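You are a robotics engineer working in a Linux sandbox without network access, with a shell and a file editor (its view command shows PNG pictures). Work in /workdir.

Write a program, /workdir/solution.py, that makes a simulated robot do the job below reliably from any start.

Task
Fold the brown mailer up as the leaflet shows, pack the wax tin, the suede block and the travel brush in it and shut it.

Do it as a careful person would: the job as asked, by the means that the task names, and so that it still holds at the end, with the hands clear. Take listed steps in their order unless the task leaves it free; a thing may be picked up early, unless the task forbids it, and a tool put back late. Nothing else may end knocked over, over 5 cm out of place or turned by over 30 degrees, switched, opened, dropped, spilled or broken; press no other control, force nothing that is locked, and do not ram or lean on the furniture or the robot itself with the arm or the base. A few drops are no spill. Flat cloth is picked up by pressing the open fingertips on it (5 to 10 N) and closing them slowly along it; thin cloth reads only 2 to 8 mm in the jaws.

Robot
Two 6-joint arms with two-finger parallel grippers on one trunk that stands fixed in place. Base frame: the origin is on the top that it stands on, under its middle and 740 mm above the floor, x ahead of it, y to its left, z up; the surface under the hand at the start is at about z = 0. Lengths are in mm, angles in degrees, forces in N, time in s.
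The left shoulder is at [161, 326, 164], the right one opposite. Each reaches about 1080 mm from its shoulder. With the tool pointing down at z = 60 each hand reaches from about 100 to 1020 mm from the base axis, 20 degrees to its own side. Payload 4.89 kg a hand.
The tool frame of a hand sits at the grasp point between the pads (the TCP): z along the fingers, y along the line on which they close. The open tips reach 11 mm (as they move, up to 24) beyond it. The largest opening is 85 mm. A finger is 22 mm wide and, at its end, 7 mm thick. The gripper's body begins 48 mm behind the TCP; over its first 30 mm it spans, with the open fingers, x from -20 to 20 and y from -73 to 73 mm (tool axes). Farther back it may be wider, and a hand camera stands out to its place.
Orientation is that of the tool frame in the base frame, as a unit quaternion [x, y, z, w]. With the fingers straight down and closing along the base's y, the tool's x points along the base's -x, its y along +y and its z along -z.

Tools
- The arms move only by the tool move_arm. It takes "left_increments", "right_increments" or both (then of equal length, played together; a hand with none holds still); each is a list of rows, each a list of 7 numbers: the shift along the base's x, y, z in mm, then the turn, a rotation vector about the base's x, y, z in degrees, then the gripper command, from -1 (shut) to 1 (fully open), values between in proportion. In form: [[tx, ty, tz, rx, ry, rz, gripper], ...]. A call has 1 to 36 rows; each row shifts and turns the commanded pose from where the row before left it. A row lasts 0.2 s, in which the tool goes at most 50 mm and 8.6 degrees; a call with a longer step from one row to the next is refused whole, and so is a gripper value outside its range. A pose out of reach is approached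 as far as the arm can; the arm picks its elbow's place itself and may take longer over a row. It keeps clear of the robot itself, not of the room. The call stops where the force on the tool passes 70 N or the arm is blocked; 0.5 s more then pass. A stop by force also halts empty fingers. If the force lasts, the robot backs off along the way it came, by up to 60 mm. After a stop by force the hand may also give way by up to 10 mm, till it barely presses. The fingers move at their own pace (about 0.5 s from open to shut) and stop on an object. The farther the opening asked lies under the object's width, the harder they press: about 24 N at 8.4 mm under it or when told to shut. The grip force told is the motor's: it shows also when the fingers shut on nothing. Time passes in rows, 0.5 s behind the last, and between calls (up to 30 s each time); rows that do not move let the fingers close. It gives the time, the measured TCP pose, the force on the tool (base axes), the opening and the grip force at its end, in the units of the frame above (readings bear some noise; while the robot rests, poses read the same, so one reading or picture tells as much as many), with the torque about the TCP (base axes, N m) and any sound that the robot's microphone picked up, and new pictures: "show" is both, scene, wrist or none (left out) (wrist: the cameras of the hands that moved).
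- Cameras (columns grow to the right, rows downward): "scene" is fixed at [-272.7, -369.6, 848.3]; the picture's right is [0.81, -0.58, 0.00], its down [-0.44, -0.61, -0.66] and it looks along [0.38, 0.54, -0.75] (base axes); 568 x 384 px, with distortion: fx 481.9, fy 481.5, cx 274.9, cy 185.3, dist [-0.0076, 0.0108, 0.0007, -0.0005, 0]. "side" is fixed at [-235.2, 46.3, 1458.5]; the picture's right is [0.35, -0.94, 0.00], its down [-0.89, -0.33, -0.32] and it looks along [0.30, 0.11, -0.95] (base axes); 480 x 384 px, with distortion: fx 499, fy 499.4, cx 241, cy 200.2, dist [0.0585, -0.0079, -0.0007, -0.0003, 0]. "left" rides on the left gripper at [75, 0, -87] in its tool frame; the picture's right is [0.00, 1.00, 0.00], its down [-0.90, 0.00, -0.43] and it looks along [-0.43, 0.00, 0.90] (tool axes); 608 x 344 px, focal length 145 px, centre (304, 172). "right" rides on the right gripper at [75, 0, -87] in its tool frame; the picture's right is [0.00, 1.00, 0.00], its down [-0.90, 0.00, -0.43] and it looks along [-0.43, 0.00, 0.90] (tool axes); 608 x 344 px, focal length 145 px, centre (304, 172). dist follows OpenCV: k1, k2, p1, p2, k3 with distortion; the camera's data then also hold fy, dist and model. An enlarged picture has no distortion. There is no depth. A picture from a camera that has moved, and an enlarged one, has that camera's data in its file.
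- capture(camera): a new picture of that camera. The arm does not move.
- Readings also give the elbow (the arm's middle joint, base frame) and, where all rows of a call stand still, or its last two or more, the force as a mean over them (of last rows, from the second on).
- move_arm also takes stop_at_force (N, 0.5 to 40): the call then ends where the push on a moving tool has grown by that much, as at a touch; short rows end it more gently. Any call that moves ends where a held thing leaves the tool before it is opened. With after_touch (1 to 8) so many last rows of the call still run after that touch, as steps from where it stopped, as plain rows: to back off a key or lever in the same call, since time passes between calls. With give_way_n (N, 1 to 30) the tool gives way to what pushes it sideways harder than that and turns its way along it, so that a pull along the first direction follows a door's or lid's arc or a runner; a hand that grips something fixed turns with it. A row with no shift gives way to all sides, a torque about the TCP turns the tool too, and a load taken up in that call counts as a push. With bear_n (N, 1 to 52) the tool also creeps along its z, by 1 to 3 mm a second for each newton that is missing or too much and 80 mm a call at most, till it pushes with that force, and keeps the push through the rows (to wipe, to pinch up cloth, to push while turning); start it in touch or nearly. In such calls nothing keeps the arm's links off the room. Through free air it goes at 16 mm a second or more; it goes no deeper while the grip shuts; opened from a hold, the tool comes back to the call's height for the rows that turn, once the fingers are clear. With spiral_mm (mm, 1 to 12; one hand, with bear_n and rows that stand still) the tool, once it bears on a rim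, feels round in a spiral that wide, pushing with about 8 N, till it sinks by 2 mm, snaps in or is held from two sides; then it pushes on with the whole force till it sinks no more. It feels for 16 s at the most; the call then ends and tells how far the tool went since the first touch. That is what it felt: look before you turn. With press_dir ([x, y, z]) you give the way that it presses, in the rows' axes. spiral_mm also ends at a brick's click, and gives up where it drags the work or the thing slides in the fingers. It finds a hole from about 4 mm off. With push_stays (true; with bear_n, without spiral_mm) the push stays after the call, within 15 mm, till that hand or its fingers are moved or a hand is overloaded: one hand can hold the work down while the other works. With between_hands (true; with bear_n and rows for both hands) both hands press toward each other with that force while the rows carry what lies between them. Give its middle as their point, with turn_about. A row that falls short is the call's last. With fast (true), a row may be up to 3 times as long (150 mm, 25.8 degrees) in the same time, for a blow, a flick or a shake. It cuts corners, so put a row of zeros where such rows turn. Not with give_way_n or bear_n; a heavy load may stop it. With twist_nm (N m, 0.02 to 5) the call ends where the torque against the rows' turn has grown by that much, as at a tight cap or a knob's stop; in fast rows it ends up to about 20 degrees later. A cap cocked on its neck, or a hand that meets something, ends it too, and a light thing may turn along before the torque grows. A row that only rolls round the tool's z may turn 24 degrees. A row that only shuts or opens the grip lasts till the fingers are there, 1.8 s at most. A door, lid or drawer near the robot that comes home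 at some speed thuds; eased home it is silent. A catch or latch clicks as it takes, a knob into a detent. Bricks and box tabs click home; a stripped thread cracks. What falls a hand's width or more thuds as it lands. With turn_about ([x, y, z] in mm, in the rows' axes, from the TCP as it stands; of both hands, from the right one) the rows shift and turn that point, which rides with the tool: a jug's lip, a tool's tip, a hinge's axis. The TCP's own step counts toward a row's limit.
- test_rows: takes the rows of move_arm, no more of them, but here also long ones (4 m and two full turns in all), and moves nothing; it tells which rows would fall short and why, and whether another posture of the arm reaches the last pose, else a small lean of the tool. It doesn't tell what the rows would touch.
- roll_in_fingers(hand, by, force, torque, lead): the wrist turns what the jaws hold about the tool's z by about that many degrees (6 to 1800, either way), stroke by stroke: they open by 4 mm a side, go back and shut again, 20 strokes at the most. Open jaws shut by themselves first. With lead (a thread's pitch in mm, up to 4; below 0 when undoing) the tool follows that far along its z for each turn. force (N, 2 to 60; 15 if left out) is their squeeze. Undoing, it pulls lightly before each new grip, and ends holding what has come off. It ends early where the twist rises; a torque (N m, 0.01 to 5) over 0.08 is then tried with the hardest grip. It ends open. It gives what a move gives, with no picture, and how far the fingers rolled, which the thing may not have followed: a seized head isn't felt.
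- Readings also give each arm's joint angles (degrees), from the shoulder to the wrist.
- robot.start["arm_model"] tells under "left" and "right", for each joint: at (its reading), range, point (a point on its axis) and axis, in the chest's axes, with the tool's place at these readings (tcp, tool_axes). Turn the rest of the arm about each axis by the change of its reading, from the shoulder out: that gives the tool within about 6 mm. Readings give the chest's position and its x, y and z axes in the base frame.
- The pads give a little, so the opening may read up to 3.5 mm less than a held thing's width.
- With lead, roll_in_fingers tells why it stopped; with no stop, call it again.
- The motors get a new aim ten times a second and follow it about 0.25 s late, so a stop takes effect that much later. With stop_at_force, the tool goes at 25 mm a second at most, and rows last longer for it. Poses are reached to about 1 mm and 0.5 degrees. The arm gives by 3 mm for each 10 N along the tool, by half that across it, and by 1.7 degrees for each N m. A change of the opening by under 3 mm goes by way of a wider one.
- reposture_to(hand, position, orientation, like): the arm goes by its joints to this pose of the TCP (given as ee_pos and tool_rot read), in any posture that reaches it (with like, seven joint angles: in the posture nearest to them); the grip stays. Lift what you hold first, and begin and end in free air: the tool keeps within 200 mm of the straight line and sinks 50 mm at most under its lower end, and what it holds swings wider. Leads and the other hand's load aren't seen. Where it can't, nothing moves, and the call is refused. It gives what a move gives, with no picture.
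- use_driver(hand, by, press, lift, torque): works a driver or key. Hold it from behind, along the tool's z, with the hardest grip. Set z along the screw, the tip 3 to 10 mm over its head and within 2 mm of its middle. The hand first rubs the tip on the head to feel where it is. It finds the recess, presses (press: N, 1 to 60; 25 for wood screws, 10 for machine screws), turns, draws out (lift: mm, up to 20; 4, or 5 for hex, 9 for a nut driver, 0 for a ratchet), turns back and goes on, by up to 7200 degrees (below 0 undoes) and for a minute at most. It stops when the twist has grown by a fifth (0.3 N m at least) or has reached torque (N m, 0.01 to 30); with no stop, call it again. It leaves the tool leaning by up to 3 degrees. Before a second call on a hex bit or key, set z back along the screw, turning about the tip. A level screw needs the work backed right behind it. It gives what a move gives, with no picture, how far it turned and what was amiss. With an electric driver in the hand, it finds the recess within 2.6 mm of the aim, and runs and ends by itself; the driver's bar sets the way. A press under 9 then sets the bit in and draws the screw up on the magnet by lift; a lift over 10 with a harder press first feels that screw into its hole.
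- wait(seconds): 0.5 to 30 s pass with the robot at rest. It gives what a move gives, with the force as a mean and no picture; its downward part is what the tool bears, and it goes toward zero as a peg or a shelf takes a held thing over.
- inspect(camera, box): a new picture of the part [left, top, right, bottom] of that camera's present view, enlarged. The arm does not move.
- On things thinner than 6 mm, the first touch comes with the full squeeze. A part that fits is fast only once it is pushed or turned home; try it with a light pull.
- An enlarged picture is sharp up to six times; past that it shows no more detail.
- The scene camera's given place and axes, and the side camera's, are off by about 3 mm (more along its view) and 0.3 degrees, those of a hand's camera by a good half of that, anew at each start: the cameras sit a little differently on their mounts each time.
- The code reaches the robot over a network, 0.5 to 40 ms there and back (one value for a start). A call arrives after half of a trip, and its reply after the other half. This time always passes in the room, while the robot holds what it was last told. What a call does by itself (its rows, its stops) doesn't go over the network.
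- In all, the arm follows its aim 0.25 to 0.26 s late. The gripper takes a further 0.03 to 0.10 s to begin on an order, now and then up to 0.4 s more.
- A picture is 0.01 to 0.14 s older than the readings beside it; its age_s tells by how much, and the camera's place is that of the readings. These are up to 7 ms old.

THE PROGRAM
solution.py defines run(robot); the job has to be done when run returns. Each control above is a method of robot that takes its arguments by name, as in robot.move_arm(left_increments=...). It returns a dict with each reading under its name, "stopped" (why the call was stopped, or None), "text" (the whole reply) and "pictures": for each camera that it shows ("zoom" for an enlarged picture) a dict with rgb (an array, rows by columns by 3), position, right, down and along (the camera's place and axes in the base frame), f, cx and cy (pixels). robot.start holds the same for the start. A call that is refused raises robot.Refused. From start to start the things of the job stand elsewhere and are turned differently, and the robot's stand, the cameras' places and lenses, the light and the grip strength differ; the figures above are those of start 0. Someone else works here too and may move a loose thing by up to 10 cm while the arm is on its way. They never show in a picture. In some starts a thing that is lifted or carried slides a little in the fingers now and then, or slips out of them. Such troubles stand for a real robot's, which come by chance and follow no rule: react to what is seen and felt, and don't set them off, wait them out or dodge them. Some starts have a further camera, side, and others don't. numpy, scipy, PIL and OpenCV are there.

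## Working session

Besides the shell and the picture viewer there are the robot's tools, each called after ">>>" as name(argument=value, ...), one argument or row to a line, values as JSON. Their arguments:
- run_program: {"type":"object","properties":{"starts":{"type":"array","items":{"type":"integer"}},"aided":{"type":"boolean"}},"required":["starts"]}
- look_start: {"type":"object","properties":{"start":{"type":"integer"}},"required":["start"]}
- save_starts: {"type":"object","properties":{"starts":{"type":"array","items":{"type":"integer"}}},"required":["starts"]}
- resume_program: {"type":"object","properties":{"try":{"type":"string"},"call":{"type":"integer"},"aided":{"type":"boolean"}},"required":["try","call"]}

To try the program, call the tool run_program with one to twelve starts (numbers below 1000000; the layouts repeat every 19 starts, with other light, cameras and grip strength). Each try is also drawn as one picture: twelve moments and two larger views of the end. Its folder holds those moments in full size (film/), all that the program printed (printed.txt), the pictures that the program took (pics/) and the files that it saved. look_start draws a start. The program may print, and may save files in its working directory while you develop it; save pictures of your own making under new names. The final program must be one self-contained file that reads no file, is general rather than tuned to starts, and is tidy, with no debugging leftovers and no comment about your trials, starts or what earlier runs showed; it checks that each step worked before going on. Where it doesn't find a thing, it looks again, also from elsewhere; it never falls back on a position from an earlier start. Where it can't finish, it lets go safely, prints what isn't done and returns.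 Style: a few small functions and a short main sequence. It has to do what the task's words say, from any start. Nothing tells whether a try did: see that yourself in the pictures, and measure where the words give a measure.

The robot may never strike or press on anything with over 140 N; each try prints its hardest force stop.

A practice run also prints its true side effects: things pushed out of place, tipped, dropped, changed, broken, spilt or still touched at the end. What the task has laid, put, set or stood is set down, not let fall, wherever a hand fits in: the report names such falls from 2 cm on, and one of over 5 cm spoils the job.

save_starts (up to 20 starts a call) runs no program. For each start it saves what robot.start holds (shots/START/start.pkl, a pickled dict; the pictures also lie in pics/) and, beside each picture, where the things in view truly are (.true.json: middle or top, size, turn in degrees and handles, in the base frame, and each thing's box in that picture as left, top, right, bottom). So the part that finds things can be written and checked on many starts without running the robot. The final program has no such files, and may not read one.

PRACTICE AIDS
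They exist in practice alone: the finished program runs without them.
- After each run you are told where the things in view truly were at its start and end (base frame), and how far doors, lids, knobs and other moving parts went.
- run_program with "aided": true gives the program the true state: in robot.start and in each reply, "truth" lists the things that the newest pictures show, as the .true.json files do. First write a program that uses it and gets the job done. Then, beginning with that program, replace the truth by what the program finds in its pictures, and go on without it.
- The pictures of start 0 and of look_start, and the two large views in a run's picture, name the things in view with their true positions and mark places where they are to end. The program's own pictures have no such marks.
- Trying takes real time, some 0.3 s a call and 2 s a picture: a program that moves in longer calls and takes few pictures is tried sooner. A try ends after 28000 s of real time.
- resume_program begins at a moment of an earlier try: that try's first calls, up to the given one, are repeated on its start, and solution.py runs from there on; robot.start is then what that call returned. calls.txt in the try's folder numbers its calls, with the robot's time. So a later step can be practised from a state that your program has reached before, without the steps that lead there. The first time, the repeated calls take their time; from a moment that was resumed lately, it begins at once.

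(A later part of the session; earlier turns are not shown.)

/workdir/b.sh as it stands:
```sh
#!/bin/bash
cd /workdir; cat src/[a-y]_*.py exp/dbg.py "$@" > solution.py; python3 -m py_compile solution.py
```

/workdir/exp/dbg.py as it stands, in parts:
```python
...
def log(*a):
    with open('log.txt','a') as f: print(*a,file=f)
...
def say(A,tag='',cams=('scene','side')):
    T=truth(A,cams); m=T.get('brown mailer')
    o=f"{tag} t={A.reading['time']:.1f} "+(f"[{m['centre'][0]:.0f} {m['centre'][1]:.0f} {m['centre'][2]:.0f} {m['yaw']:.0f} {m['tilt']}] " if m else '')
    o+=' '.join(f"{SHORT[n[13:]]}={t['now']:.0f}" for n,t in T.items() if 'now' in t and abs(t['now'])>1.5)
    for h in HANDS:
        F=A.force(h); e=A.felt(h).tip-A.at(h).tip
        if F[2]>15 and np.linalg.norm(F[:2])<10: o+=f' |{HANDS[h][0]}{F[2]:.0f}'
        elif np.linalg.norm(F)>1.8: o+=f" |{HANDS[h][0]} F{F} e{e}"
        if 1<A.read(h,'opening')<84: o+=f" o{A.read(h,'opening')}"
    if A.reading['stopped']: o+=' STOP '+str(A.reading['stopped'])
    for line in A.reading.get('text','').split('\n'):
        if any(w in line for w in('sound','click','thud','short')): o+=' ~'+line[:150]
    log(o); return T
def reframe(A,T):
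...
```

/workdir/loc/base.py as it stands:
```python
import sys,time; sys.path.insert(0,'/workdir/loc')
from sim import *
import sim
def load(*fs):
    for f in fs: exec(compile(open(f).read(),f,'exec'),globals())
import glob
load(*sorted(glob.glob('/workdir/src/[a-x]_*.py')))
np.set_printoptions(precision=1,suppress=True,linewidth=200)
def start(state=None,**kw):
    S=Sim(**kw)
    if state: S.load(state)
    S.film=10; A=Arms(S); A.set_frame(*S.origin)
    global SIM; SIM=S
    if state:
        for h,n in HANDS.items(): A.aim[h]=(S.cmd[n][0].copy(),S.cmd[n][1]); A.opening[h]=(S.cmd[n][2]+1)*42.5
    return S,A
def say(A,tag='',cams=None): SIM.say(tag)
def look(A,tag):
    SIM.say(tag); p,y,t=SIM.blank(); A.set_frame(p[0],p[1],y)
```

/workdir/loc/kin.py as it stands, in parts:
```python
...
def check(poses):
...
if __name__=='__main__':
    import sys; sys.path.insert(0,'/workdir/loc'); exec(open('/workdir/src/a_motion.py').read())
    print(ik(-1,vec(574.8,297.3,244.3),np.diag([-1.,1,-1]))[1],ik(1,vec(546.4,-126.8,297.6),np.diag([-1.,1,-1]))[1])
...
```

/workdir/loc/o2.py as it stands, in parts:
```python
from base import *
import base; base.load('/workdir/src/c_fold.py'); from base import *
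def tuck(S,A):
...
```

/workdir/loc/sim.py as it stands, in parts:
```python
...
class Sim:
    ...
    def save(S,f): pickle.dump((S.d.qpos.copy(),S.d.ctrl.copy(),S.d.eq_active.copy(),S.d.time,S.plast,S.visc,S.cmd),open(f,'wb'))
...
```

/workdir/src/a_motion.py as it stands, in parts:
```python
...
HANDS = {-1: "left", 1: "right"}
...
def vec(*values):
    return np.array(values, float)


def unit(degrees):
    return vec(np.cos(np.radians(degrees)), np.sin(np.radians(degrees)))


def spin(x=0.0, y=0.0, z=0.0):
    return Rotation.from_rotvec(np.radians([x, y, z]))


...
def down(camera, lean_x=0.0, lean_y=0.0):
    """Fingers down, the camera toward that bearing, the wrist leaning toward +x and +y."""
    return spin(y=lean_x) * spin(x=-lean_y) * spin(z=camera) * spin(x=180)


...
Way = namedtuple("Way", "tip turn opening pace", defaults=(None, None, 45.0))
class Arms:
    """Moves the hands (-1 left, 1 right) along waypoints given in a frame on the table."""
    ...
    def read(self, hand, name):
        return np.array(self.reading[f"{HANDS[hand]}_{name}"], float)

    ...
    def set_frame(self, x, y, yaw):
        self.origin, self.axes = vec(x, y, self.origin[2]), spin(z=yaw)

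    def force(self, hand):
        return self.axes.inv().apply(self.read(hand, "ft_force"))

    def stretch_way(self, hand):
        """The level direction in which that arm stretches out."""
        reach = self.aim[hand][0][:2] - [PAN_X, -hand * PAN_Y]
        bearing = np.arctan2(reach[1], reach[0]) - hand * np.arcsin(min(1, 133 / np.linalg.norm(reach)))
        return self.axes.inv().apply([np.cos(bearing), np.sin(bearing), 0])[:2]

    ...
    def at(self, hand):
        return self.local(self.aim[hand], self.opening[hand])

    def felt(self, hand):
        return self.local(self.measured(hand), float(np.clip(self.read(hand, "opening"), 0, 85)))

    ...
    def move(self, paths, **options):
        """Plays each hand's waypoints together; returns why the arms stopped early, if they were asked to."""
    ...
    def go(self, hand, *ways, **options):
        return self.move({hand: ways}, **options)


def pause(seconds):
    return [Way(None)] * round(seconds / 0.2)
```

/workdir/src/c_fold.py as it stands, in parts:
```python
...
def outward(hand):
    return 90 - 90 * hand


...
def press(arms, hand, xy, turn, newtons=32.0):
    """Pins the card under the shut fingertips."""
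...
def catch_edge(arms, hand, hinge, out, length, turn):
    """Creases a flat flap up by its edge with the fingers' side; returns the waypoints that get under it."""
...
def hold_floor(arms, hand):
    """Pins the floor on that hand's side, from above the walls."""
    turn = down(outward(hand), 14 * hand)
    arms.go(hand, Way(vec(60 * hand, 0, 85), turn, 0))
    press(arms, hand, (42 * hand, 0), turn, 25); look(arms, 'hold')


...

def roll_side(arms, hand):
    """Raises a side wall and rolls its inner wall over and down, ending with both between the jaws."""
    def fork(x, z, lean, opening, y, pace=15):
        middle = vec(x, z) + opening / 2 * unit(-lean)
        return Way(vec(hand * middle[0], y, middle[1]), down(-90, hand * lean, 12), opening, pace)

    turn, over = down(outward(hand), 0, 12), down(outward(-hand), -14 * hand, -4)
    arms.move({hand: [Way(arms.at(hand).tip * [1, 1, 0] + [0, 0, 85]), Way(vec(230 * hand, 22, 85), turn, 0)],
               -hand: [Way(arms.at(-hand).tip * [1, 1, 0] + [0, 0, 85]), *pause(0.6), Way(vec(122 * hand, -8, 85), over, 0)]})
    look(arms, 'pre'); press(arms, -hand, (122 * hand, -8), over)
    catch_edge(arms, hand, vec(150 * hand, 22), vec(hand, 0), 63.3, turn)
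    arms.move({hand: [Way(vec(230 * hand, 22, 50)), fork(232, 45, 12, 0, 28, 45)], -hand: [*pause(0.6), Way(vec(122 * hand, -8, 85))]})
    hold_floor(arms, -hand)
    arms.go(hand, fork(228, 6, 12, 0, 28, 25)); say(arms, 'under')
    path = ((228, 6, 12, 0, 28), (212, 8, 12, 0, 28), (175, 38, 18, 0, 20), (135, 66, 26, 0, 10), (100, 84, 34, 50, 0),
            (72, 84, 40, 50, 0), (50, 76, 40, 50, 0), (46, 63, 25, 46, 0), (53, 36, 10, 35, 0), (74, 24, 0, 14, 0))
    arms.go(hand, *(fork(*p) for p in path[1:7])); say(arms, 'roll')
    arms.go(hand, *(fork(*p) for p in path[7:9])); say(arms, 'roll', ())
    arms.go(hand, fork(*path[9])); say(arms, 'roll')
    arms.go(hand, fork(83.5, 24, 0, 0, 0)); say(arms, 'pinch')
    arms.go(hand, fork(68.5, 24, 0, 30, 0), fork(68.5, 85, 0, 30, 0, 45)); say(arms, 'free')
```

```bash
cd /workdir; cat $(ls -d runs/*|tail -1)/log.txt | cut -c1-250 | sed 's/ feR=9.//; s/ beR=9.//'
```

```text
    0 [-73.5 -23.1  31. ] [0.8 0.8 0.2] 0.2 []
tilt t=175.2 [248 -13 1 -89 0] iL=135 tL=10 oL=90 feL=90 beL=90 front=78 back=69 o32.2 |r23
    1 [-83.2 -23.8  27.3] [ 1.8 -0.  -0.3] 1.1 []
7 t=177.3 [248 -14 1 -89 0] iL=125 oL=90 tL=54 feL=90 beL=90 front=78 back=69 |l F[ 1.8 -0.  -0.3] e[ 0.3  0.2 -0.7] o6.8 |r F[-1.1 -0.2  2.3] e[-0.3  0.1  0. ]
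    1 [-83.5 -23.7  22.3] [ 0.3 -0.5  1.8] 1.4 []
down t=178.3 [248 -14 1 -89 0] iL=125 oL=90 tL=53 feL=90 beL=90 front=78 back=69 |l F[ 0.3 -0.5  1.8] e[-0.   0.3  0.3] o6.9 |r F[-1.5 -0.2  1.5] e[-0.3  0.1  0. ]
    1 [-83.3 -23.7  18.6] [ 1.5 -0.1  1.4] 0.9 []
down t=179.1 [248 -14 1 -89 0] iL=125 oL=90 feL=90 tL=54 beL=90 front=78 back=69 |l F[ 1.5 -0.1  1.4] e[0.2 0.3 0.6] o6.7 |r F[-1.1 -0.1  2.2] e[-0.2  0.1  0. ]
    1 [-84.3 -24.   15.5] [3.3 0.4 0.6] 1.4 []
down t=179.9 [248 -14 1 -89 0] iL=126 oL=90 feL=90 tL=54 beL=90 front=78 back=69 |l F[3.3 0.4 0.6] e[-0.8  0.   1.5] o6.7 |r F[-0.7 -0.8  2.7] e[-0.3  0.1  0. ]
    1 [-84.1 -23.5  13.5] [1.8 0.1 5.6] 1.0 []
down t=180.7 [248 -14 1 -89 0] oL=90 iL=126 feL=90 tL=53 beL=90 front=78 back=69 |l F[1.8 0.1 5.6] e[-0.6  0.5  2.5] o6.7 |r F[-1.4 -0.4  1.8] e[-0.3  0.1  0. ]
    1 [-84.1 -23.   12.4] [ 3.2 -3.6 12.7] 0.4 []
down t=181.6 [248 -14 1 -89 0] oL=90 iL=125 feL=90 tL=54 beL=90 front=78 back=69 |l F[ 3.2 -3.6 12.7] e[-0.6  1.   4.4] o6.7 |r F[-0.9  0.4  1.9] e[-0.3  0.1  0. ]
    1 [-83.7 -22.3  11.4] [-3.6 -4.  22.9] 1.0 []
down t=182.3 [248 -14 1 -89 0] oL=90 iL=123 feL=90 tL=56 beL=90 front=78 back=69 |l23 o6.7 |r F[-1.1  0.4  2.4] e[-0.2  0.1  0. ]
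    1 [-84.  -22.2  11.3] [-0.5 -4.5 25. ] 43.5 []
shut t=183.8 [248 -14 1 -89 0] oL=90 iL=122 feL=90 tL=57 beL=90 front=78 back=69 |l25 o6.6
    1 [-83.5   1.5  85.9] [-0.2  0.6 -1.2] 0.0 []
free t=185.4 [248 -4 1 -92 0] iL=72 tL=31 front=78 back=69 beL=89 feL=89 oL=50 o25.0
```

```bash
cd /workdir; python3 - <<'EOF'
s=open('src/c_fold.py').read()
old=s[s.index("def roll_side"):]
new='''def right_walls(arms):
    """Nudges both long walls upright again, or their ears would stand too high for the side walls."""
    front = lambda y, z, pace=45: Way(vec(58, y, z), down(-90), 0, pace)
    back = lambda y, z, pace=45: Way(vec(30, y, z), down(0, 8, 8), 0, pace)
    arms.go(1, front(-20, 85), front(-88, 85), front(-88, 42), front(-58, 42, 10), *pause(1), front(-80, 42), front(-80, 90)); say(arms, 'front')
    arms.go(1, Way(vec(110, -30, 140)), Way(vec(120, 100, 200), down(0, 8, 8)), back(215, 200), back(215, 105), back(165, 112, 20),
            back(105, 145, 15), *pause(2)); say(arms, 'back')
    arms.go(1, back(190, 125, 25), back(195, 215), Way(vec(130, 100, 215)), Way(vec(150, 22, 130))); say(arms, 'back')


def roll_side(arms, hand):
    """Raises a side wall, rolls its inner wall over and down, and presses its tab home with the palm."""
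    def fork(x, z, lean, opening, y, tilt=12, pace=15):
        middle = vec(x, z) + opening / 2 * unit(-lean)
        return Way(vec(hand * middle[0], y, middle[1]), down(-90, hand * lean, tilt), opening, pace)

    turn, over = down(outward(hand), 0, 12), down(outward(-hand), -14 * hand, -4)
    arms.move({hand: [Way(arms.at(hand).tip * [1, 1, 0] + [0, 0, 85]), Way(vec(230 * hand, 22, 85), turn, 0)],
               -hand: [Way(arms.at(-hand).tip * [1, 1, 0] + [0, 0, 85]), *pause(0.6), Way(vec(122 * hand, -8, 85), over, 0)]})
    look(arms, 'pre'); press(arms, -hand, (122 * hand, -8), over)
    catch_edge(arms, hand, vec(150 * hand, 22), vec(hand, 0), 63.3, turn)
    arms.move({hand: [Way(vec(230 * hand, 22, 50)), fork(232, 45, 12, 0, 28, pace=45)], -hand: [*pause(0.6), Way(vec(122 * hand, -8, 85))]})
    hold_floor(arms, -hand)
    arms.go(hand, fork(228, 6, 12, 0, 28, pace=25))
    path = ((212, 8, 12, 0, 28), (175, 38, 18, 0, 20), (135, 66, 26, 0, 10), (100, 84, 34, 50, 0), (72, 84, 40, 50, 0),
            (50, 76, 40, 50, 0), (46, 63, 25, 46, -4, 15), (53, 36, 10, 35, -18, 28), (80, 26, 0, 7, -24, 35))
    arms.go(hand, *(fork(*p) for p in path)); say(arms, 'roll')
    for z in (14, 8, 4, 0):
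        arms.go(hand, fork(80, z, 0, 7, -24, 35, 4)); say(arms, 'down')
        if arms.force(hand)[2] > 32 or arms.heard("click"):
            break
    arms.go(hand, fork(74, 24, 0, 20, -24, 35), fork(74, 85, 0, 20, 0, pace=45)); say(arms, 'free')
'''
s=s.replace(old,new)
open('src/c_fold.py','w').write(s)
s=open('src/a_motion.py').read()
s=s.replace('''    def stretch_way''','''    def heard(self, sound):
        return sound in self.reading["text"]

    def stretch_way''')
open('src/a_motion.py','w').write(s)
EOF
cat > loc/p3.py <<'EOF'
from base import *
S,A=start('s3.pk'); hold_floor(A,-1); A.go(1,Way(vec(50,0,85))); right_walls(A); roll_side(A,1); roll_side(A,-1); S.save('s4.pk')
EOF
cd loc; python3 p3.py | sed -E 's/ (fe|be)[RL]=(8[6-9]|9[0-5])//g' | grep -v -e ^catch -e ^lift -e ^pre -e ^hold; grep -n "" ../runs/021_start10/calls.txt | sed -n '96,104p' | tr '\n' ';'
```

```text
front t=149.5 [241.1 -10.0 -0.0 -89.2 0] front=89 back=70 lid=-41 tuck=39 | L.pad>floor:10 R.pad>floor:10 R.pad>front:1
back t=158.3 [241.1 -10.0 -0.0 -89.2 0] front=89 back=90 lid=-29 tuck=51 wL=-3 | L.pad>floor:19 R.coupler>tuck:2 R.finger>tuck:2 L.driver>wL:3
back t=161.6 [241.1 -10.0 -0.0 -89.2 0] front=88 back=87 lid=-33 tuck=46 wL=-3 | L.pad>floor:15 R.finger>tuck:2 L.driver>wL:2
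up t=173.9 [240.9 -9.8 0.0 -89.1 0] front=88 back=87 lid=-33 tuck=45 tR=32 iR=30 wL=-3 | L.pad>oR:32 R.pad>iR:8
roll t=186.7 [240.9 -9.8 -0.0 -89.1 0] front=88 back=80 lid=-37 tuck=45 oR=89 tR=90 iR=90 wL=-2 | L.pad>floor:10 R.finger>iR:2 R.follower>iR:1 R.pad>iR:2 R.pad>oR:10 R.box>wR:1
down t=187.8 [240.9 -9.8 -0.0 -89.1 0] front=88 back=80 lid=-55 tuck=45 oR=89 tR=90 iR=90 wL=-2 | L.pad>floor:10 R.box>lid:1 R.pad>oR:1 R.pad>iR:1 R.box>wR:1
down t=188.7 [240.9 -9.8 -0.0 -89.1 0] front=88 back=80 lid=-67 tuck=45 oR=89 tR=89 iR=90 wL=-2 | L.pad>floor:10 R.box>lid:2 R.box>wR:1 R.pad>oR:1 R.pad>iR:1 R.palm2>tR:1
down t=189.4 [240.9 -9.8 -0.0 -89.1 0] front=88 back=80 lid=-66 tuck=45 oR=89 tR=90 iR=89 wL=-2 | L.pad>floor:10 R.box>lid:1 R.box>wR:0 R.pad>oR:0 R.palm2>tR:7 R.pad>iR:0
down t=190.1 [240.9 -9.8 -0.0 -89.1 0] front=88 back=80 lid=-65 tuck=45 oR=89 tR=91 iR=89 wL=-2 | L.pad>floor:10 R.box>lid:1 R.palm2>tR:13 R.pad>iR:0
free t=191.6 [240.9 -9.8 -0.0 -89.1 0] front=88 back=80 lid=-48 tuck=45 oR=89 tR=90 iR=89 wL=-2 | L.pad>floor:10 R.box>lid:1 R.box>wR:0 R.palm2>tR:13
up t=205.3 [240.7 -10.0 0.0 -89.2 0] front=87 back=80 lid=-48 tuck=44 oR=89 tR=90 iR=89 wL=-2 tL=32 iL=30 | R.pad>oL:32 L.pad>iL:8
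roll t=218.1 [240.7 -10.0 -0.0 -89.2 0] front=87 back=80 lid=-48 tuck=44 oR=89 tR=90 iR=89 wL=-2 oL=89 tL=89 iL=90 | R.pad>floor:10 L.finger>iL:2 L.follower>iL:1 L.pad>iL:2 L.pad>oL:10
down t=219.2 [240.7 -10.0 -0.0 -89.2 0] front=87 back=80 lid=-55 tuck=44 oR=89 tR=90 iR=89 wL=-2 oL=89 tL=89 iL=90 | R.pad>floor:10 L.pad>oL:1 L.pad>iL:1 L.box>lid:1
down t=220.1 [240.7 -10.0 -0.0 -89.2 0] front=87 back=80 lid=-68 tuck=44 oR=89 tR=90 iR=89 wL=-2 oL=89 tL=89 iL=90 | R.pad>floor:10 L.box>lid:2 L.pad>oL:1 L.pad>iL:1 L.palm2>tL:1
down t=220.8 [240.7 -10.0 -0.0 -89.2 0] front=87 back=80 lid=-67 tuck=44 oR=89 tR=90 iR=89 wL=-2 oL=89 tL=90 iL=89 | R.pad>floor:10 L.box>lid:1 L.palm2>tL:7 L.pad>iL:0
down t=221.5 [240.7 -10.0 -0.0 -89.2 0] front=87 back=80 lid=-65 tuck=44 oR=89 tR=90 iR=89 wL=-2 oL=89 tL=91 iL=88 | R.pad>floor:10 L.box>lid:1 L.palm2>tL:15 L.pad>iL:0
free t=223.0 [240.7 -10.0 -0.0 -89.2 0] front=87 back=80 lid=-48 tuck=44 oR=89 tR=90 iR=89 wL=-2 oL=89 tL=91 iL=89 | R.pad>floor:10 L.box>lid:1 L.palm2>tL:15
96:96 136.7 s move_arm;97:97 136.7 s capture;98:98 136.7 s capture;99:99 136.8 s capture;100:100 136.8 s capture;101:101 138.7 s move_arm;102:102 142.5 s move_arm;103:103 142.5 s capture;104:104 142.5 s capture;
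```

```bash
cd /workdir; python3 - <<'EOF'
s=open('src/c_fold.py').read()
s=s.replace("(46, 63, 25, 46, -4, 15), (53, 36, 10, 35, -18, 28), (80, 26, 0, 7, -24, 35))","(46, 63, 25, 46, 6, -5), (53, 36, 10, 35, 18, -22), (80, 26, 0, 7, 27, -33))")
s=s.replace("(100, 84, 34, 50, 0), (72, 84, 40, 50, 0),\n            (50, 76, 40, 50, 0),","(100, 84, 34, 50, 0, 8), (72, 84, 40, 50, 0, 4),\n            (50, 76, 40, 50, 0, 0),")
s=s.replace("fork(80, z, 0, 7, -24, 35, 4)","fork(80, z, 0, 7, 27, -33, 4)").replace("fork(74, 24, 0, 20, -24, 35), fork(74, 85, 0, 20, 0, pace=45)","fork(74, 24, 0, 20, 27, -33), fork(74, 85, 0, 20, 0, 0, 45)")
open('src/c_fold.py','w').write(s)
EOF
cd loc; python3 p3.py | sed -E 's/ (fe|be)[RL]=(8[6-9]|9[0-5])//g' | grep -v -e ^catch -e ^lift -e ^pre -e ^hold | tail -14; grep -n "" ../runs/021_start10/calls.txt | sed -n '105,110p' | tr '\n' ';'; cat kin.py
```

```text
up t=173.9 [240.9 -9.8 0.0 -89.1 0] front=88 back=87 lid=-33 tuck=45 tR=32 iR=30 wL=-3 | L.pad>oR:32 R.pad>iR:8
roll t=186.7 [240.9 -9.8 -0.0 -89.1 0] front=88 back=86 lid=-33 tuck=45 oR=89 tR=90 iR=90 wL=-2 | L.pad>floor:10 R.finger>iR:2 R.follower>iR:1 R.pad>iR:3 R.pad>oR:10 !Relbow=4 !Rself=30
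down t=187.8 [240.9 -9.8 -0.0 -89.1 0] front=88 back=86 lid=-33 tuck=45 oR=89 tR=90 iR=90 wL=-2 | L.pad>floor:10 R.pad>oR:1 R.pad>iR:1
down t=188.7 [240.9 -9.8 -0.0 -89.1 0] front=88 back=86 lid=-33 tuck=45 oR=89 tR=90 iR=90 wL=-2 | L.pad>floor:10 R.pad>oR:1 R.pad>iR:1
down t=189.4 [240.9 -9.8 -0.0 -89.1 0] front=88 back=86 lid=-33 tuck=45 oR=89 tR=90 iR=90 wL=-2 | L.pad>floor:10 R.pad>iR:0 R.pad>floor:10 R.palm2>tR:1
down t=190.1 [240.9 -9.8 -0.0 -89.1 0] front=88 back=86 lid=-33 tuck=45 oR=89 tR=90 iR=90 wL=-2 | L.pad>floor:10 R.pad>floor:19 R.pad>oR:0 R.palm2>tR:3 R.pad>iR:0
free t=192.0 [240.9 -9.8 -0.0 -89.1 0] front=88 back=86 lid=-33 tuck=45 oR=89 tR=90 iR=89 wL=-2 | L.pad>floor:10 R.pad>floor:19 R.pad>oR:0 R.palm2>tR:4
up t=205.7 [240.8 -10.0 0.0 -89.2 0] front=87 back=86 lid=-34 tuck=45 oR=89 tR=90 iR=90 wL=-2 tL=32 iL=31 | R.pad>oL:32 L.pad>iL:8
roll t=218.5 [240.8 -10.0 -0.0 -89.2 0] front=87 back=86 lid=-34 tuck=44 oR=89 tR=90 iR=90 wL=-2 oL=89 tL=90 iL=90 | R.pad>floor:10 L.finger>iL:3 L.follower>iL:1 L.pad>iL:3 L.pad>oL:10 !Lelbow=4 !Lself=35
down t=219.6 [240.8 -10.0 -0.0 -89.2 0] front=87 back=86 lid=-34 tuck=44 oR=89 tR=90 iR=90 wL=-2 oL=89 tL=90 iL=90 | R.pad>floor:10 L.pad>oL:1 L.pad>iL:1
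down t=220.5 [240.8 -10.0 -0.0 -89.2 0] front=87 back=86 lid=-34 tuck=44 oR=89 tR=90 iR=90 wL=-2 oL=89 tL=90 iL=90 | R.pad>floor:10 L.pad>oL:1 L.pad>iL:1
down t=221.2 [240.8 -10.0 -0.0 -89.2 0] front=87 back=86 lid=-34 tuck=44 oR=89 tR=90 iR=90 wL=-2 oL=89 tL=90 iL=90 | R.pad>floor:10 L.pad>iL:0 L.pad>floor:10 L.palm2>tL:1
down t=221.9 [240.8 -10.0 -0.0 -89.2 0] front=87 back=86 lid=-34 tuck=44 oR=89 tR=90 iR=90 wL=-2 oL=89 tL=90 iL=90 | L.pad>floor:19 R.pad>floor:10 L.pad>oL:0 L.palm2>tL:4 L.pad>iL:0
free t=223.8 [240.8 -10.0 -0.0 -89.2 0] front=87 back=86 lid=-34 tuck=44 oR=89 tR=90 iR=90 wL=-2 oL=89 tL=90 iL=89 | L.pad>floor:19 R.pad>floor:10 L.pad>oL:0 L.palm2>tL:4
105:105 146.5 s move_arm;106:106 146.5 s capture;107:107 146.5 s capture;108:108 149.7 s move_arm;109:109 149.7 s capture;110:110 149.7 s capture;"""Offline arm model: posture, joint limits and capsule clearances."""
import numpy as np
def ik(h,p,R):
    """h=-1 left; mirrored to the right arm. Returns capsules [(a,b,r,name)], joints."""
    M=np.diag([1,-1,1.]) if h<0 else np.eye(3); p=M@p; x=M@R[:,0]; z=M@R[:,2]
    B=np.array([60,-420,0.]); W3=p-242*z; d=W3-B; D=np.hypot(*d[:2])
    if D<134: return None
    pan=np.arctan2(d[1],d[0])-np.arcsin(133.3/D); f=np.array([np.cos(pan),np.sin(pan),0]); n=np.array([-f[1],f[0],0])
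    a=np.cross(z,n); a/=np.linalg.norm(a)       # wrist-2 axis, outward
    W2=W3-100*a; W1=W2-127*n; S=B+[0,0,163]; u,v=(W1-S)@f,W1[2]-163; L=np.hypot(u,v)
    if L>816: return None
    el=np.arccos((L*L-425**2-392**2)/(2*425*392)); up=np.arctan2(v,u)+np.arccos((425**2+L*L-392**2)/(2*425*L))
    E=S+425*(np.cos(up)*f+[0,0,np.sin(up)])
    q=dict(pan=np.degrees(pan),lift=90-np.degrees(up),elbow=np.degrees(el),w2=np.degrees(np.arccos(z@n)),w3=np.degrees(np.arctan2(x@np.cross(z,a),-x@a)))
    C=[(B+[0,0,20],S,62,'base'),(S+78*n-20*n,S+158*n,60,'shoulder'),(S+138*n,E+138*n,50,'upper'),(E+20*n,E+150*n,57,'elbow'),(E+7*n,W1,38,'fore'),(W1-20*n,W1+110*n,41,'w1'),(W2-10*a,W2+90*a,41,'w2'),(W3-22*z,W3+92*z,41,'w3'),(W3+92*z,p-90*z,40,'palm'),(p-110*z+40*x,p-99*z+81*x,24,'cam')]
    return [(M@a_,M@b_,r,k) for a_,b_,r,k in C],q
def seg(a,b,c,d):
    t=np.linspace(0,1,13)[:,None]; P=a+t*(b-a); e=d-c; s=np.clip((P-c)@e/(e@e),0,1)[:,None]
    return np.linalg.norm(P-c-s*e,axis=1).min()
MAST=[(np.array([0,0,0.]),np.array([0,0,30.]),48,'foot'),(np.array([-60,0,75.]),np.array([35,0,75.]),25,'bracket'),(np.array([10,0,80.]),np.array([-110,0,850.]),20,'pole')]
LEAF=[]
for cx,cy,a in((500,378,-103),(445,458,-94),(493,354,-77)):
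    u=np.array([np.cos(np.radians(a)),np.sin(np.radians(a)),0]); b=np.array([-u[1],u[0],0])
    LEAF+=[np.array([cx,cy,0])+p*u+(-96+125*t)*b+[0,0,265*t] for p in np.linspace(-210,210,22) for t in np.linspace(0,1,14)]
LEAF=np.array(LEAF)
def far(a,b,P):
    e=b-a; s=np.clip((P-a)@e/(e@e),0,1)[:,None]; return np.linalg.norm(P-a-s*e,axis=1).min()
def check(poses):
    out={}; caps={}
    def note(k,v): out[k]=min(out.get(k,1e9),v)
    for h,(p,R) in poses.items():
        n='LR'[h>0]; r=ik(h,p,R)
        if r is None: note(n+'reach',-99); continue
        C,q=r; caps[h]=C; note(n+'w3',175-abs(q['w3'])); note(n+'elbow',164-q['elbow'])
        for a,b,r_,k in C:
            note(n+'wall',718-max(a[0],b[0])-r_)
            if k in('w1','w2','w3','palm','cam'): note(n+'leaf',far(a,b,LEAF)-r_)
            for c,d,r2,k2 in MAST: note(n+'mast',seg(a,b,c,d)-r_-r2)
            if k in('w1','w2','w3','palm','cam'):
                for c,d,r2,k2 in C[:3]: note(n+'self',seg(a,b,c,d)-r_-r2)
    if len(caps)==2:
        for a,b,r,k in caps[-1]:
            for c,d,r2,k2 in caps[1]: note('arms',seg(a,b,c,d)-r-r2)
    return out
if __name__=='__main__':
    import sys; sys.path.insert(0,'/workdir/loc'); exec(open('/workdir/src/a_motion.py').read())
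    print(ik(-1,vec(574.8,297.3,244.3),np.diag([-1.,1,-1]))[1],ik(1,vec(546.4,-126.8,297.6),np.diag([-1.,1,-1]))[1])
    for h,tip,T in[(1,(426,17,20),down(0,0,48)),(1,(467,17,57),down(0,0,48)),(-1,(250,55,50),down(-90,-30,-15))]:
        R=(spin(z=-90)*T).as_matrix(); print({k:round(v) for k,v in check({h:(vec(*tip)-24*R[:,2],R)}).items()})
```

```bash
cd /workdir/loc; cat > k1.py <<'EOF'
from base import *
def chk(hand,w,fr=(240,-10,-90)):
    Z=spin(z=fr[2]); R=(Z*w.turn).as_matrix(); p=vec(*fr[:2],0)+Z.apply(w.tip)-24*R[:,2]
    return ' '.join(f'{k}={v:.0f}' for k,v in kin.check({hand:(p,R)}).items() if v<{'w3':15,'elbow':14,'self':75}.get(k[1:],45))
if __name__=='__main__':
  for hand in(1,-1):
    def fork(x, z, lean, opening, y, tilt=12, pace=15):
        middle = vec(x, z) + opening / 2 * unit(-lean)
        return Way(vec(hand * middle[0], y, middle[1]), down(-90, hand * lean, tilt), opening, pace)
    for p in((100, 84, 34, 50, 0,12), (72, 84, 40, 50, 0,12),(50, 76, 40, 50, 0,12), (50, 76, 40, 50, 0,0),(46, 63, 25, 46, 0, 12),(46, 63, 25, 46, 6, -5), (53, 36, 10, 35, 18, -22),(53, 36, 10, 35, 10, 0),(80, 26, 0, 7, 27, -33),(80, 8, 0, 7, 27, -33)): print(hand,p,chk(hand,fork(*p)))
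EOF
python3 k1.py
```

```text
1 (100, 84, 34, 50, 0, 12) Relbow=13 Rself=62
1 (72, 84, 40, 50, 0, 12) Relbow=11 Rself=73
1 (50, 76, 40, 50, 0, 12) Relbow=11
1 (50, 76, 40, 50, 0, 0) Relbow=3 Rself=27
1 (46, 63, 25, 46, 0, 12) 
1 (46, 63, 25, 46, 6, -5) Relbow=10 Rself=69
1 (53, 36, 10, 35, 18, -22) Relbow=13
1 (53, 36, 10, 35, 10, 0) 
1 (80, 26, 0, 7, 27, -33) 
1 (80, 8, 0, 7, 27, -33) Relbow=14
-1 (100, 84, 34, 50, 0, 12) Lelbow=13
-1 (72, 84, 40, 50, 0, 12) Lelbow=12
-1 (50, 76, 40, 50, 0, 12) Lelbow=12
-1 (50, 76, 40, 50, 0, 0) Lelbow=5 Lself=37
-1 (46, 63, 25, 46, 0, 12) 
-1 (46, 63, 25, 46, 6, -5) Lelbow=12
-1 (53, 36, 10, 35, 18, -22) 
-1 (53, 36, 10, 35, 10, 0) 
-1 (80, 26, 0, 7, 27, -33) 
-1 (80, 8, 0, 7, 27, -33) 
```

```bash
cd /workdir; python3 - <<'EOF'
s=open('src/c_fold.py').read()
a=s.index("    path = ((212"); b=s.index("    arms.go(hand, *(fork(*p) for p in path))")
s=s[:a]+'''    path = ((212, 8, 12, 0, 28), (175, 38, 18, 0, 20), (135, 66, 26, 0, 10), (100, 84, 34, 50, 0, 14), (72, 84, 40, 50, 0, 14),
            (50, 76, 40, 50, 0, 14), (46, 63, 25, 46, 0), (53, 38, 10, 35, 10, 0), (60, 30, 2, 30, 22, -22), (80, 24, 0, 7, 27, -33))
'''+s[b:]
open('src/c_fold.py','w').write(s)
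s=open('exp/dbg.py').read()
s=s.replace("    log(o); return T","    log(re.sub(r' (fe|be)[RL]=(8[6-9]|9[0-5])','',o)); return T")
s=s.replace("if any(w in line for w in('sound','click','thud','short')): o+=' ~'+line[:150]","if not line.startswith(('left_','right_','chest','time','left joints','right joints','stopped')) and line.strip(): o+=' ~'+line[:120]")
open('exp/dbg.py','w').write(s)
EOF
cat > exp/g4.py <<'EOF'
def run(robot):
    A=Arms(robot); A.set_frame(246,-12,-89); A.opening={-1:0,1:0}
    try:
        hold_floor(A,-1); A.go(1,Way(vec(50,0,85))); right_walls(A); roll_side(A,1); roll_side(A,-1)
        A.move({h:[Way(vec(70*h,0,85)),Way(vec(130*h,0,160),down(-90))] for h in HANDS})
    except Failed as e: log('FAILED',e)
    say(A,'end',('scene','side','left','right'))
EOF
./b.sh exp/g4.py
```

```text
(no output)
```

>>> resume_program(
  try="runs/021_start10",
  call=107,
  aided=true,
)

```text
start 10: the program ran to its end; ended at 228 s after 78 calls; force stops 1, the hardest at 81 N; side effects: none; picture: runs/024_start10/film.png
truly, at the start (base frame, mm): brown mailer middle [200.0, 42.0, 1.0], turned -90.0 degrees; wax tin middle [120.0, -162.0, 9.0], turned -101.0 degrees; brown mailer inside top [204.0, 42.0, 2.0], turned -90.0 degrees; suede block middle [181.0, 374.0, 8.0], turned 127.0 degrees; travel brush middle [28.0, -180.0, 11.0], turned -127.0 degrees; mailer leaflet middle [475.0, 472.0, 133.0], turned -90.0 degrees; brown mailer right lid wing middle [358.0, -58.0, 1.0], turned to 0.0 degrees (shut 90.0, open 0.0); brown mailer tuck flap middle [433.0, 42.0, 1.0], turned to -0.0 degrees (shut 90.0, open 0.0); brown mailer left lid wing middle [358.0, 143.0, 1.0], turned to 0.0 degrees (shut 90.0, open 0.0);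 brown mailer lid middle [358.0, 42.0, 1.0], turned to -0.0 degrees (shut 90.0, open 0.0); brown mailer right back ear middle [277.0, -62.0, 1.0], turned to 0.0 degrees (shut 90.0, open 0.0); brown mailer left back ear middle [278.0, 147.0, 1.0], turned to 0.0 degrees (shut 90.0, open 0.0); brown mailer back wall middle [279.0, 42.0, 1.0], turned to -0.0 degrees (shut 90.0, open 0.0)
truly, at the end (base frame, mm): brown mailer middle [247.0, -24.0, 1.0], turned -90.0 degrees; wax tin middle [137.0, -219.0, 9.0], turned -98.0 degrees; brown mailer inside top [251.0, -24.0, 2.0], turned -90.0 degrees; suede block middle [181.0, 374.0, 8.0], turned 127.0 degrees; travel brush middle [28.0, -180.0, 11.0], turned -127.0 degrees; brown mailer right inner wall middle [247.0, -126.0, 70.0], turned to 70.9 degrees (shut 90.0, open 0.0); brown mailer right front ear middle [219.0, -106.0, 31.0], turned to 93.9 degrees (shut 90.0, open 0.0); brown mailer right back ear middle [278.0, -107.0, 33.0], turned to 91.7 degrees (shut 90.0, open 0.0); brown mailer right outer wall middle [247.0, -130.0, 25.0], turned to 50.4 degrees (shut 90.0, open 0.0); brown mailer front wall middle [197.0, -24.0, 32.0], turned to 88.6 degrees (shut 90.0, open 0.0); brown mailer right wall top middle [247.0, -150.0, 51.0], turned to 25.0 degrees (shut 90.0, open 0.0); brown mailer left inner wall middle [246.0, 156.0, 13.0], turned to 22.6 degrees (shut 90.0, open 0.0); brown mailer back wall middle [299.0, -24.0, 32.0], turned to 82.3 degrees (shut 90.0, open 0.0); brown mailer lid middle [338.0, -24.0, 95.0], turned to -38.7 degrees (shut 90.0, open 0.0); brown mailer right lid wing middle [338.0, -125.0, 96.0], turned to 0.3 degrees (shut 90.0, open 0.0); brown mailer left wall top middle [246.0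, 126.0, 1.0], turned to 0.9 degrees (shut 90.0, open 0.0)
truly, parts that move: brown mailer right lid wing turns from 90 (shut) to 0 (open) degrees: 0 at the start, 0 to 0.3 on the way, 0.3 at the end; brown mailer tuck flap turns from 90 (shut) to 0 (open) degrees: -0 at the start, -0 to 48.8 on the way, 43.3 at the end; brown mailer left lid wing turns from 90 (shut) to 0 (open) degrees: 0 at the start, 0 to 0.3 on the way, 0.2 at the end; brown mailer lid turns from 90 (shut) to 0 (open) degrees: -0 at the start, -41 to -0 on the way, -38.7 at the end; brown mailer right back ear turns from 90 (shut) to 0 (open) degrees: 0 at the start, -12.4 to 163.9 on the way, 91.7 at the end; brown mailer left back ear turns from 90 (shut) to 0 (open) degrees: 0 at the start, -12.4 to 164.3 on the way, 90.6 at the end; brown mailer back wall turns from 90 (shut) to 0 (open) degrees: -0 at the start, -0 to 87.2 on the way, 82.3 at the end; brown mailer front wall turns from 90 (shut) to 0 (open) degrees: 88.1 at the start, 77.4 to 88.7 on the way, 88.6 at the end
```

```bash
cd /workdir; cat $(ls -d runs/*|tail -1)/log.txt | cut -c1-250
```

```text
hold t=151.8 [247 -12 1 -89 0] feL=96 front=77 back=69 lid=-41 |l26 |r26
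front t=158.5 [247 -11 1 -89 0] feL=96 front=89 back=69 lid=-41 |l25
back t=167.5 [248 -11 1 -89 0] feL=96 tuck=49 front=89 back=87 lid=-22 |l25
back t=170.9 [248 -11 1 -89 0] feL=96 front=89 back=83 lid=-36 |l25
pre t=173.3 [247 -11 1 -89 0] front=89 back=82 lid=-37 tuck=44 feL=96
catch t=180.5  |l28 |r F[15.7  6.1 11.3] e[ 4.   6.2 -0.1]
lift t=182.2  |l29 |r F[15.3  5.8  2.3] e[ 3.7  5.2 -3. ]
up t=184.2 [248 -11 2 -89 0] tR=12 iR=52 front=89 back=82 lid=-37 feL=96 tuck=44 |l30
hold t=192.2 [248 -11 1 -89 0] feL=96 front=89 back=82 iR=22 lid=-37 |l26
roll t=200.6 [250 -12 1 -89 0] iR=124 oR=90 tR=46 feL=96 front=88 back=82 |l F[-3.4 -2.3 11.4] e[ 0.2 -0.  -0. ] o8.1
down t=201.9 [250 -12 1 -89 0] iR=126 oR=90 tR=52 front=88 back=82 |l F[-0.2 -0.2  1.9] e[ 0.3 -0.   0. ] |r F[2.8 0.4 3.1] e[ 0.3 -0.1  1.2] o8.1
down t=202.9 [250 -12 1 -89 0] oR=90 iR=110 tR=69 front=88 back=82 |r F[ 1.6 -3.5  9.3] e[ 0.6 -0.3  2.4] o7.8
down t=203.7 [250 -12 1 -89 0] oR=90 iR=106 tR=73 front=88 back=82 |r19 o7.8
down t=204.5 [250 -12 1 -89 0] oR=90 iR=106 tR=73 front=88 back=82 |l F[-1.7  0.2  1.7] e[ 0.1 -0.   0. ] |r26 o7.8
free t=206.5 [248 -19 1 -90 0] iR=71 front=88 tR=38 back=81 oR=50 |l F[-0.3  0.2  2.5] e[ 0.4 -0.2  0. ] o20.0
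pre t=210.8 [248 -19 1 -90 0] front=88 back=81 lid=-39 tuck=43
catch t=218.1  |l F[-15.8   7.4   0.4] e[-4.3  2.6  0.6] |r32
lift t=219.8  |l F[-9.6  4.2  1.8] e[-3.4  0.6  1.2] |r32
up t=221.9 [247 -18 2 -90 0] tL=10 iL=54 front=88 back=81 lid=-39 |l F[-1.2  0.6  2.7] e[-0.5 -0.9  0.8] |r31
FAILED stopped in row 2 (right hand): the force on the tool passed its limit at 81 N (the readings are from after the stop); the commanded pose is now the measured one
end t=227.8 [247 -24 1 -90 0] iR=71 oR=50 front=89 tR=25 iL=23 back=82 lid=-39 STOP stopped in row 2 (right hand): the force on the tool passed its limit at 81 N (the readings are from after the stop); the commanded pose is now the measured one ~stop
```

```bash
cd /workdir; grep -E " (19[0-9]|20[0-2])\.[0-9] s" runs/024_start10/calls.txt | tr '\n' ';'; cat > exp/g3.py <<'EOF'
def run(robot):
    A=Arms(robot); A.set_frame(250,-12,-89); A.opening={1:7,-1:0}; hand=1
    def fork(x, z, lean, opening, y, tilt=12, pace=15):
        middle = vec(x, z) + opening / 2 * unit(-lean)
        return Way(vec(hand * middle[0], y, middle[1]), down(-90, hand * lean, tilt), opening, pace)
    C=('scene','side')
    def st(t): log('   ',A.slips,A.felt(hand).tip,A.force(hand),A.read(hand,'finger_force')); say(A,t,C)
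    A.go(hand,fork(81.5,24,0,3.9,27,-35),*pause(.4)); st('4')
    for z in(14,9,5,1,-3):
        A.go(hand,fork(81.5,z,0,3.9,27,-35,4)); st('down')
        if A.force(hand)[2]>38: break
    A.go(hand,Way(None,opening=0),*pause(.4)); st('shut')
    A.go(hand, fork(74, 24, 0, 20, 27,-33), fork(74, 85, 0, 20, 0,0, 45)); st('free')
EOF
./b.sh exp/g3.py
```

```text
141 191.4 s move_arm;142 192.2 s move_arm;143 192.2 s capture;144 192.2 s capture;145 193.2 s move_arm;146 199.3 s move_arm;147 200.6 s move_arm;148 200.6 s capture;149 200.6 s capture;150 201.9 s move_arm;151 201.9 s capture;152 201.9 s capture;153 202.9 s move_arm;154 202.9 s capture;155 202.9 s capture;
```

>>> resume_program(
  try="runs/024_start10",
  call=149,
  aided=true,
)

```text
start 10: the program crashed; ended at 207 s after 19 calls; force stops 1, the hardest at 70 N; side effects: care box is still touched; care box right side is still touched; care box right roll is still touched; care box right inner is still touched; picture: runs/025_start10/film.png
truly, at the start (base frame, mm): brown mailer middle [200.0, 42.0, 1.0], turned -90.0 degrees; wax tin middle [120.0, -162.0, 9.0], turned -101.0 degrees; brown mailer inside top [204.0, 42.0, 2.0], turned -90.0 degrees; suede block middle [181.0, 374.0, 8.0], turned 127.0 degrees; travel brush middle [28.0, -180.0, 11.0], turned -127.0 degrees; mailer leaflet middle [475.0, 472.0, 133.0], turned -90.0 degrees; brown mailer right lid wing middle [358.0, -58.0, 1.0], turned to 0.0 degrees (shut 90.0, open 0.0); brown mailer tuck flap middle [433.0, 42.0, 1.0], turned to -0.0 degrees (shut 90.0, open 0.0); brown mailer left lid wing middle [358.0, 143.0, 1.0], turned to 0.0 degrees (shut 90.0, open 0.0); brown mailer lid middle [358.0, 42.0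, 1.0], turned to -0.0 degrees (shut 90.0, open 0.0); brown mailer right back ear middle [277.0, -62.0, 1.0], turned to 0.0 degrees (shut 90.0, open 0.0); brown mailer left back ear middle [278.0, 147.0, 1.0], turned to 0.0 degrees (shut 90.0, open 0.0); brown mailer back wall middle [279.0, 42.0, 1.0], turned to -0.0 degrees (shut 90.0, open 0.0)
truly, at the end (base frame, mm): brown mailer middle [248.0, -12.0, 2.0], turned -89.0 degrees; wax tin middle [137.0, -219.0, 9.0], turned -98.0 degrees; brown mailer inside top [252.0, -12.0, 3.0], turned -89.0 degrees; suede block middle [181.0, 374.0, 8.0], turned 127.0 degrees; travel brush middle [28.0, -180.0, 11.0], turned -127.0 degrees; brown mailer right outer wall middle [250.0, -98.0, 33.0], turned to 89.6 degrees (shut 90.0, open 0.0); brown mailer right inner wall middle [250.0, -93.0, 34.0], turned to 91.6 degrees (shut 90.0, open 0.0); brown mailer right wall top middle [250.0, -95.0, 64.0], turned to 88.9 degrees (shut 90.0, open 0.0); brown mailer right front ear middle [222.0, -96.0, 32.0], turned to 89.4 degrees (shut 90.0, open 0.0); brown mailer left front ear middle [219.0, 69.0, 31.0], turned to 95.5 degrees (shut 90.0, open 0.0); brown mailer left back ear middle [278.0, 72.0, 33.0], turned to 90.7 degrees (shut 90.0, open 0.0); brown mailer front wall middle [199.0, -13.0, 32.0], turned to 88.5 degrees (shut 90.0, open 0.0); brown mailer back wall middle [301.0, -11.0, 32.0], turned to 82.5 degrees (shut 90.0, open 0.0); brown mailer left outer wall middle [246.0, 105.0, 2.0], turned to 0.2 degrees (shut 90.0, open 0.0); brown mailer right lid wing middle [341.0, -110.0, 97.0], turned to 0.3 degrees (shut 90.0, open 0.0); brown mailer left wall top middle [245.0, 139.0, 2.0], turned to 0.1 degrees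 (shut 90.0, open 0.0)
truly, parts that move: brown mailer right lid wing turns from 90 (shut) to 0 (open) degrees: 0 at the start, 0 to 0.3 on the way, 0.3 at the end; brown mailer tuck flap turns from 90 (shut) to 0 (open) degrees: -0 at the start, -0 to 48.9 on the way, 43.5 at the end; brown mailer left lid wing turns from 90 (shut) to 0 (open) degrees: 0 at the start, 0 to 0.3 on the way, 0.3 at the end; brown mailer lid turns from 90 (shut) to 0 (open) degrees: -0 at the start, -41 to -0 on the way, -36.7 at the end; brown mailer right back ear turns from 90 (shut) to 0 (open) degrees: 0 at the start, 0 to 90.5 on the way, 89.3 at the end; brown mailer left back ear turns from 90 (shut) to 0 (open) degrees: 0 at the start, 0 to 90.8 on the way, 90.7 at the end; brown mailer back wall turns from 90 (shut) to 0 (open) degrees: -0 at the start, -0 to 87.3 on the way, 82.5 at the end; brown mailer right front ear turns from 90 (shut) to 0 (open) degrees: 92.7 at the start, 89.4 to 92.7 on the way, 89.4 at the end
Traceback (most recent call last):
  File "solution.py", line 353, in run
    A.go(hand,Way(None,opening=0),*pause(.4)); st('shut')
    ~~~~^^^^^^^^^^^^^^^^^^^^^^^^^^^^^^^^^^^^^
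  File "solution.py", line 135, in go
    return self.move({hand: ways}, **options)
           ~~~~~~~~~^^^^^^^^^^^^^^^^^^^^^^^^^
  File "solution.py", line 124, in move
    raise Failed(stop)
<run_path>.Failed: stopped in row 3 (right hand): the force on the tool passed its limit at 70 N (the readings are from after the stop); the commanded pose is now the measured one
```

```bash
cd /workdir; cat $(ls -d runs/*|tail -1)/log.txt | cut -c1-250
```

```text
    0 [82.7 27.  23.6] [-2.6 -1.4  0.4] 10.2
4 t=201.1 [250 -12 1 -89 0] iR=125 oR=90 tR=54 feL=96 front=88 back=82 |l F[1.5 1.2 2.9] e[ 0.2  0.6 -0.1] |r F[-2.6 -1.4  0.4] e[-0.7  0.  -0.4] o6.5
    0 [82.9 27.7 18.7] [-1.2 -2.6 13.1] 11.1
down t=202.3 [250 -12 1 -89 0] iR=124 oR=90 tR=55 feL=96 front=88 back=82 |l F[1.8 0.4 3.1] e[ 0.   0.5 -0.2] |r F[-1.2 -2.6 13.1] e[-0.6  0.7  4.7] o6.5
    0 [83.  27.7 14.4] [-0.7  0.4 13.6] 11.5
down t=203.3 [250 -12 1 -89 0] iR=124 oR=90 tR=56 feL=96 front=88 back=82 |l F[ 0.7 -0.8  2.3] e[ 0.   0.5 -0.2] |r F[-0.7  0.4 13.6] e[-0.5  0.7  5.4] o6.5
    0 [83.2 27.4 12.4] [-0.2  0.8 20.2] 11.6
down t=204.1 [250 -12 1 -89 0] oR=90 iR=108 tR=72 feL=96 front=88 back=82 |l F[0.9 1.1 2.5] e[ 0.   0.5 -0.2] |r20 o6.5
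    0 [82.8 27.1 10.8] [ 2.  -3.2 32. ] 11.5
down t=204.9 [250 -11 1 -89 0] oR=90 iR=94 tR=87 feL=96 front=88 back=82 |l F[1.6 0.8 2.9] e[-0.1  0.4 -0.2] |r32 o6.5
    0 [83.  26.8 10. ] [ 2.4  0.3 40.6] 11.0
down t=205.8 [249 -11 1 -89 0] oR=90 iR=92 tR=88 feL=96 front=88 back=82 |l F[ 1.5 -0.   2. ] e[-0.2  0.2 -0.2] |r41 o6.5 ~heard: click
```

```bash
cd /workdir; python3 - <<'EOF'
s=open('src/c_fold.py').read()
s=s.replace("(80, 24, 0, 7, 27, -33))","(81, 24, 0, 4.5, 27, -35))")
a=s.index("    for z in (14, 8, 4, 0):")
s=s[:a]+'''    arms.go(hand, fork(81, 6, 0, 4.5, 27, -35, 5))
    for z in (1, -2, -4.5, -7):
        arms.go(hand, fork(81, z, 0, 4.5, 27, -35, 3)); say(arms, 'down', ())
        if arms.heard("click") or arms.force(hand)[2] > 50:
            break
    arms.go(hand, fork(81, 14, 0, 4.5, 27, -35), fork(74, 24, 0, 20, 27, -33), fork(74, 85, 0, 20, 0, 0, 45)); say(arms, 'free')
'''
open('src/c_fold.py','w').write(s)
EOF
cat > exp/g4.py <<'EOF'
def run(robot):
    A=Arms(robot); A.set_frame(247,-11,-89); A.opening={-1:0,1:0}
    try:
        roll_side(A,1); roll_side(A,-1)
        A.move({h:[Way(vec(70*h,0,85)),Way(vec(130*h,0,160),down(-90))] for h in HANDS})
    except Failed as e: log('FAILED',e)
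    say(A,'end',('scene','side','left','right'))
EOF
./b.sh exp/g4.py; grep -E " (170|171|172|173)\.[0-9] s" runs/024_start10/calls.txt | tr '\n' ';'
```

```text
121 170.9 s move_arm;122 170.9 s capture;123 170.9 s capture;124 173.3 s move_arm;125 173.3 s capture;126 173.3 s capture;
```

>>> resume_program(
  try="runs/024_start10",
  call=123,
  aided=true,
)

```text
start 10: the program ran to its end; ended at 242 s after 66 calls; force stops 0; side effects: none; picture: runs/026_start10/film.png
truly, at the start (base frame, mm): brown mailer middle [200.0, 42.0, 1.0], turned -90.0 degrees; wax tin middle [120.0, -162.0, 9.0], turned -101.0 degrees; brown mailer inside top [204.0, 42.0, 2.0], turned -90.0 degrees; suede block middle [181.0, 374.0, 8.0], turned 127.0 degrees; travel brush middle [28.0, -180.0, 11.0], turned -127.0 degrees; mailer leaflet middle [475.0, 472.0, 133.0], turned -90.0 degrees; brown mailer right lid wing middle [358.0, -58.0, 1.0], turned to 0.0 degrees (shut 90.0, open 0.0); brown mailer tuck flap middle [433.0, 42.0, 1.0], turned to -0.0 degrees (shut 90.0, open 0.0); brown mailer left lid wing middle [358.0, 143.0, 1.0], turned to 0.0 degrees (shut 90.0, open 0.0); brown mailer lid middle [358.0, 42.0, 1.0], turned to -0.0 degrees (shut 90.0, open 0.0); brown mailer right back ear middle [277.0, -62.0, 1.0], turned to 0.0 degrees (shut 90.0, open 0.0); brown mailer left back ear middle [278.0, 147.0, 1.0], turned to 0.0 degrees (shut 90.0, open 0.0); brown mailer back wall middle [279.0, 42.0, 1.0], turned to -0.0 degrees (shut 90.0, open 0.0)
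truly, at the end (base frame, mm): brown mailer middle [252.0, -12.0, 1.0], turned -90.0 degrees; wax tin middle [137.0, -219.0, 9.0], turned -98.0 degrees; brown mailer inside top [256.0, -12.0, 2.0], turned -90.0 degrees; suede block middle [181.0, 374.0, 8.0], turned 127.0 degrees; travel brush middle [28.0, -180.0, 11.0], turned -127.0 degrees; brown mailer right lid wing middle [344.0, -112.0, 96.0], turned to 0.3 degrees (shut 90.0, open 0.0); brown mailer right wall top middle [253.0, -96.0, 63.0], turned to 86.0 degrees (shut 90.0, open 0.0); brown mailer left wall top middle [252.0, 71.0, 63.0], turned to 86.2 degrees (shut 90.0, open 0.0); brown mailer left lid wing middle [342.0, 89.0, 96.0], turned to 0.2 degrees (shut 90.0, open 0.0); brown mailer right outer wall middle [253.0, -98.0, 32.0], turned to 89.5 degrees (shut 90.0, open 0.0); brown mailer right inner wall middle [253.0, -93.0, 33.0], turned to 93.3 degrees (shut 90.0, open 0.0); brown mailer right back ear middle [284.0, -96.0, 33.0], turned to 89.4 degrees (shut 90.0, open 0.0); brown mailer left outer wall middle [252.0, 74.0, 32.0], turned to 89.5 degrees (shut 90.0, open 0.0); brown mailer left inner wall middle [252.0, 68.0, 33.0], turned to 93.1 degrees (shut 90.0, open 0.0); brown mailer left front ear middle [223.0, 71.0, 31.0], turned to 89.4 degrees (shut 90.0, open 0.0); brown mailer left back ear middle [283.0, 71.0, 33.0], turned to 89.4 degrees (shut 90.0, open 0.0)
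truly, parts that move: brown mailer right lid wing turns from 90 (shut) to 0 (open) degrees: 0 at the start, 0 to 0.3 on the way, 0.3 at the end; brown mailer tuck flap turns from 90 (shut) to 0 (open) degrees: -0 at the start, -0 to 48.9 on the way, 43.4 at the end; brown mailer left lid wing turns from 90 (shut) to 0 (open) degrees: 0 at the start, 0 to 0.3 on the way, 0.2 at the end; brown mailer lid turns from 90 (shut) to 0 (open) degrees: -0 at the start, -41 to -0 on the way, -37.4 at the end; brown mailer right back ear turns from 90 (shut) to 0 (open) degrees: 0 at the start, 0 to 90.5 on the way, 89.4 at the end; brown mailer left back ear turns from 90 (shut) to 0 (open) degrees: 0 at the start, 0 to 90.8 on the way, 89.4 at the end; brown mailer back wall turns from 90 (shut) to 0 (open) degrees: -0 at the start, -0 to 87.3 on the way, 82.4 at the end; brown mailer right front ear turns from 90 (shut) to 0 (open) degrees: 92.7 at the start, 89.4 to 92.7 on the way, 89.4 at the end
```

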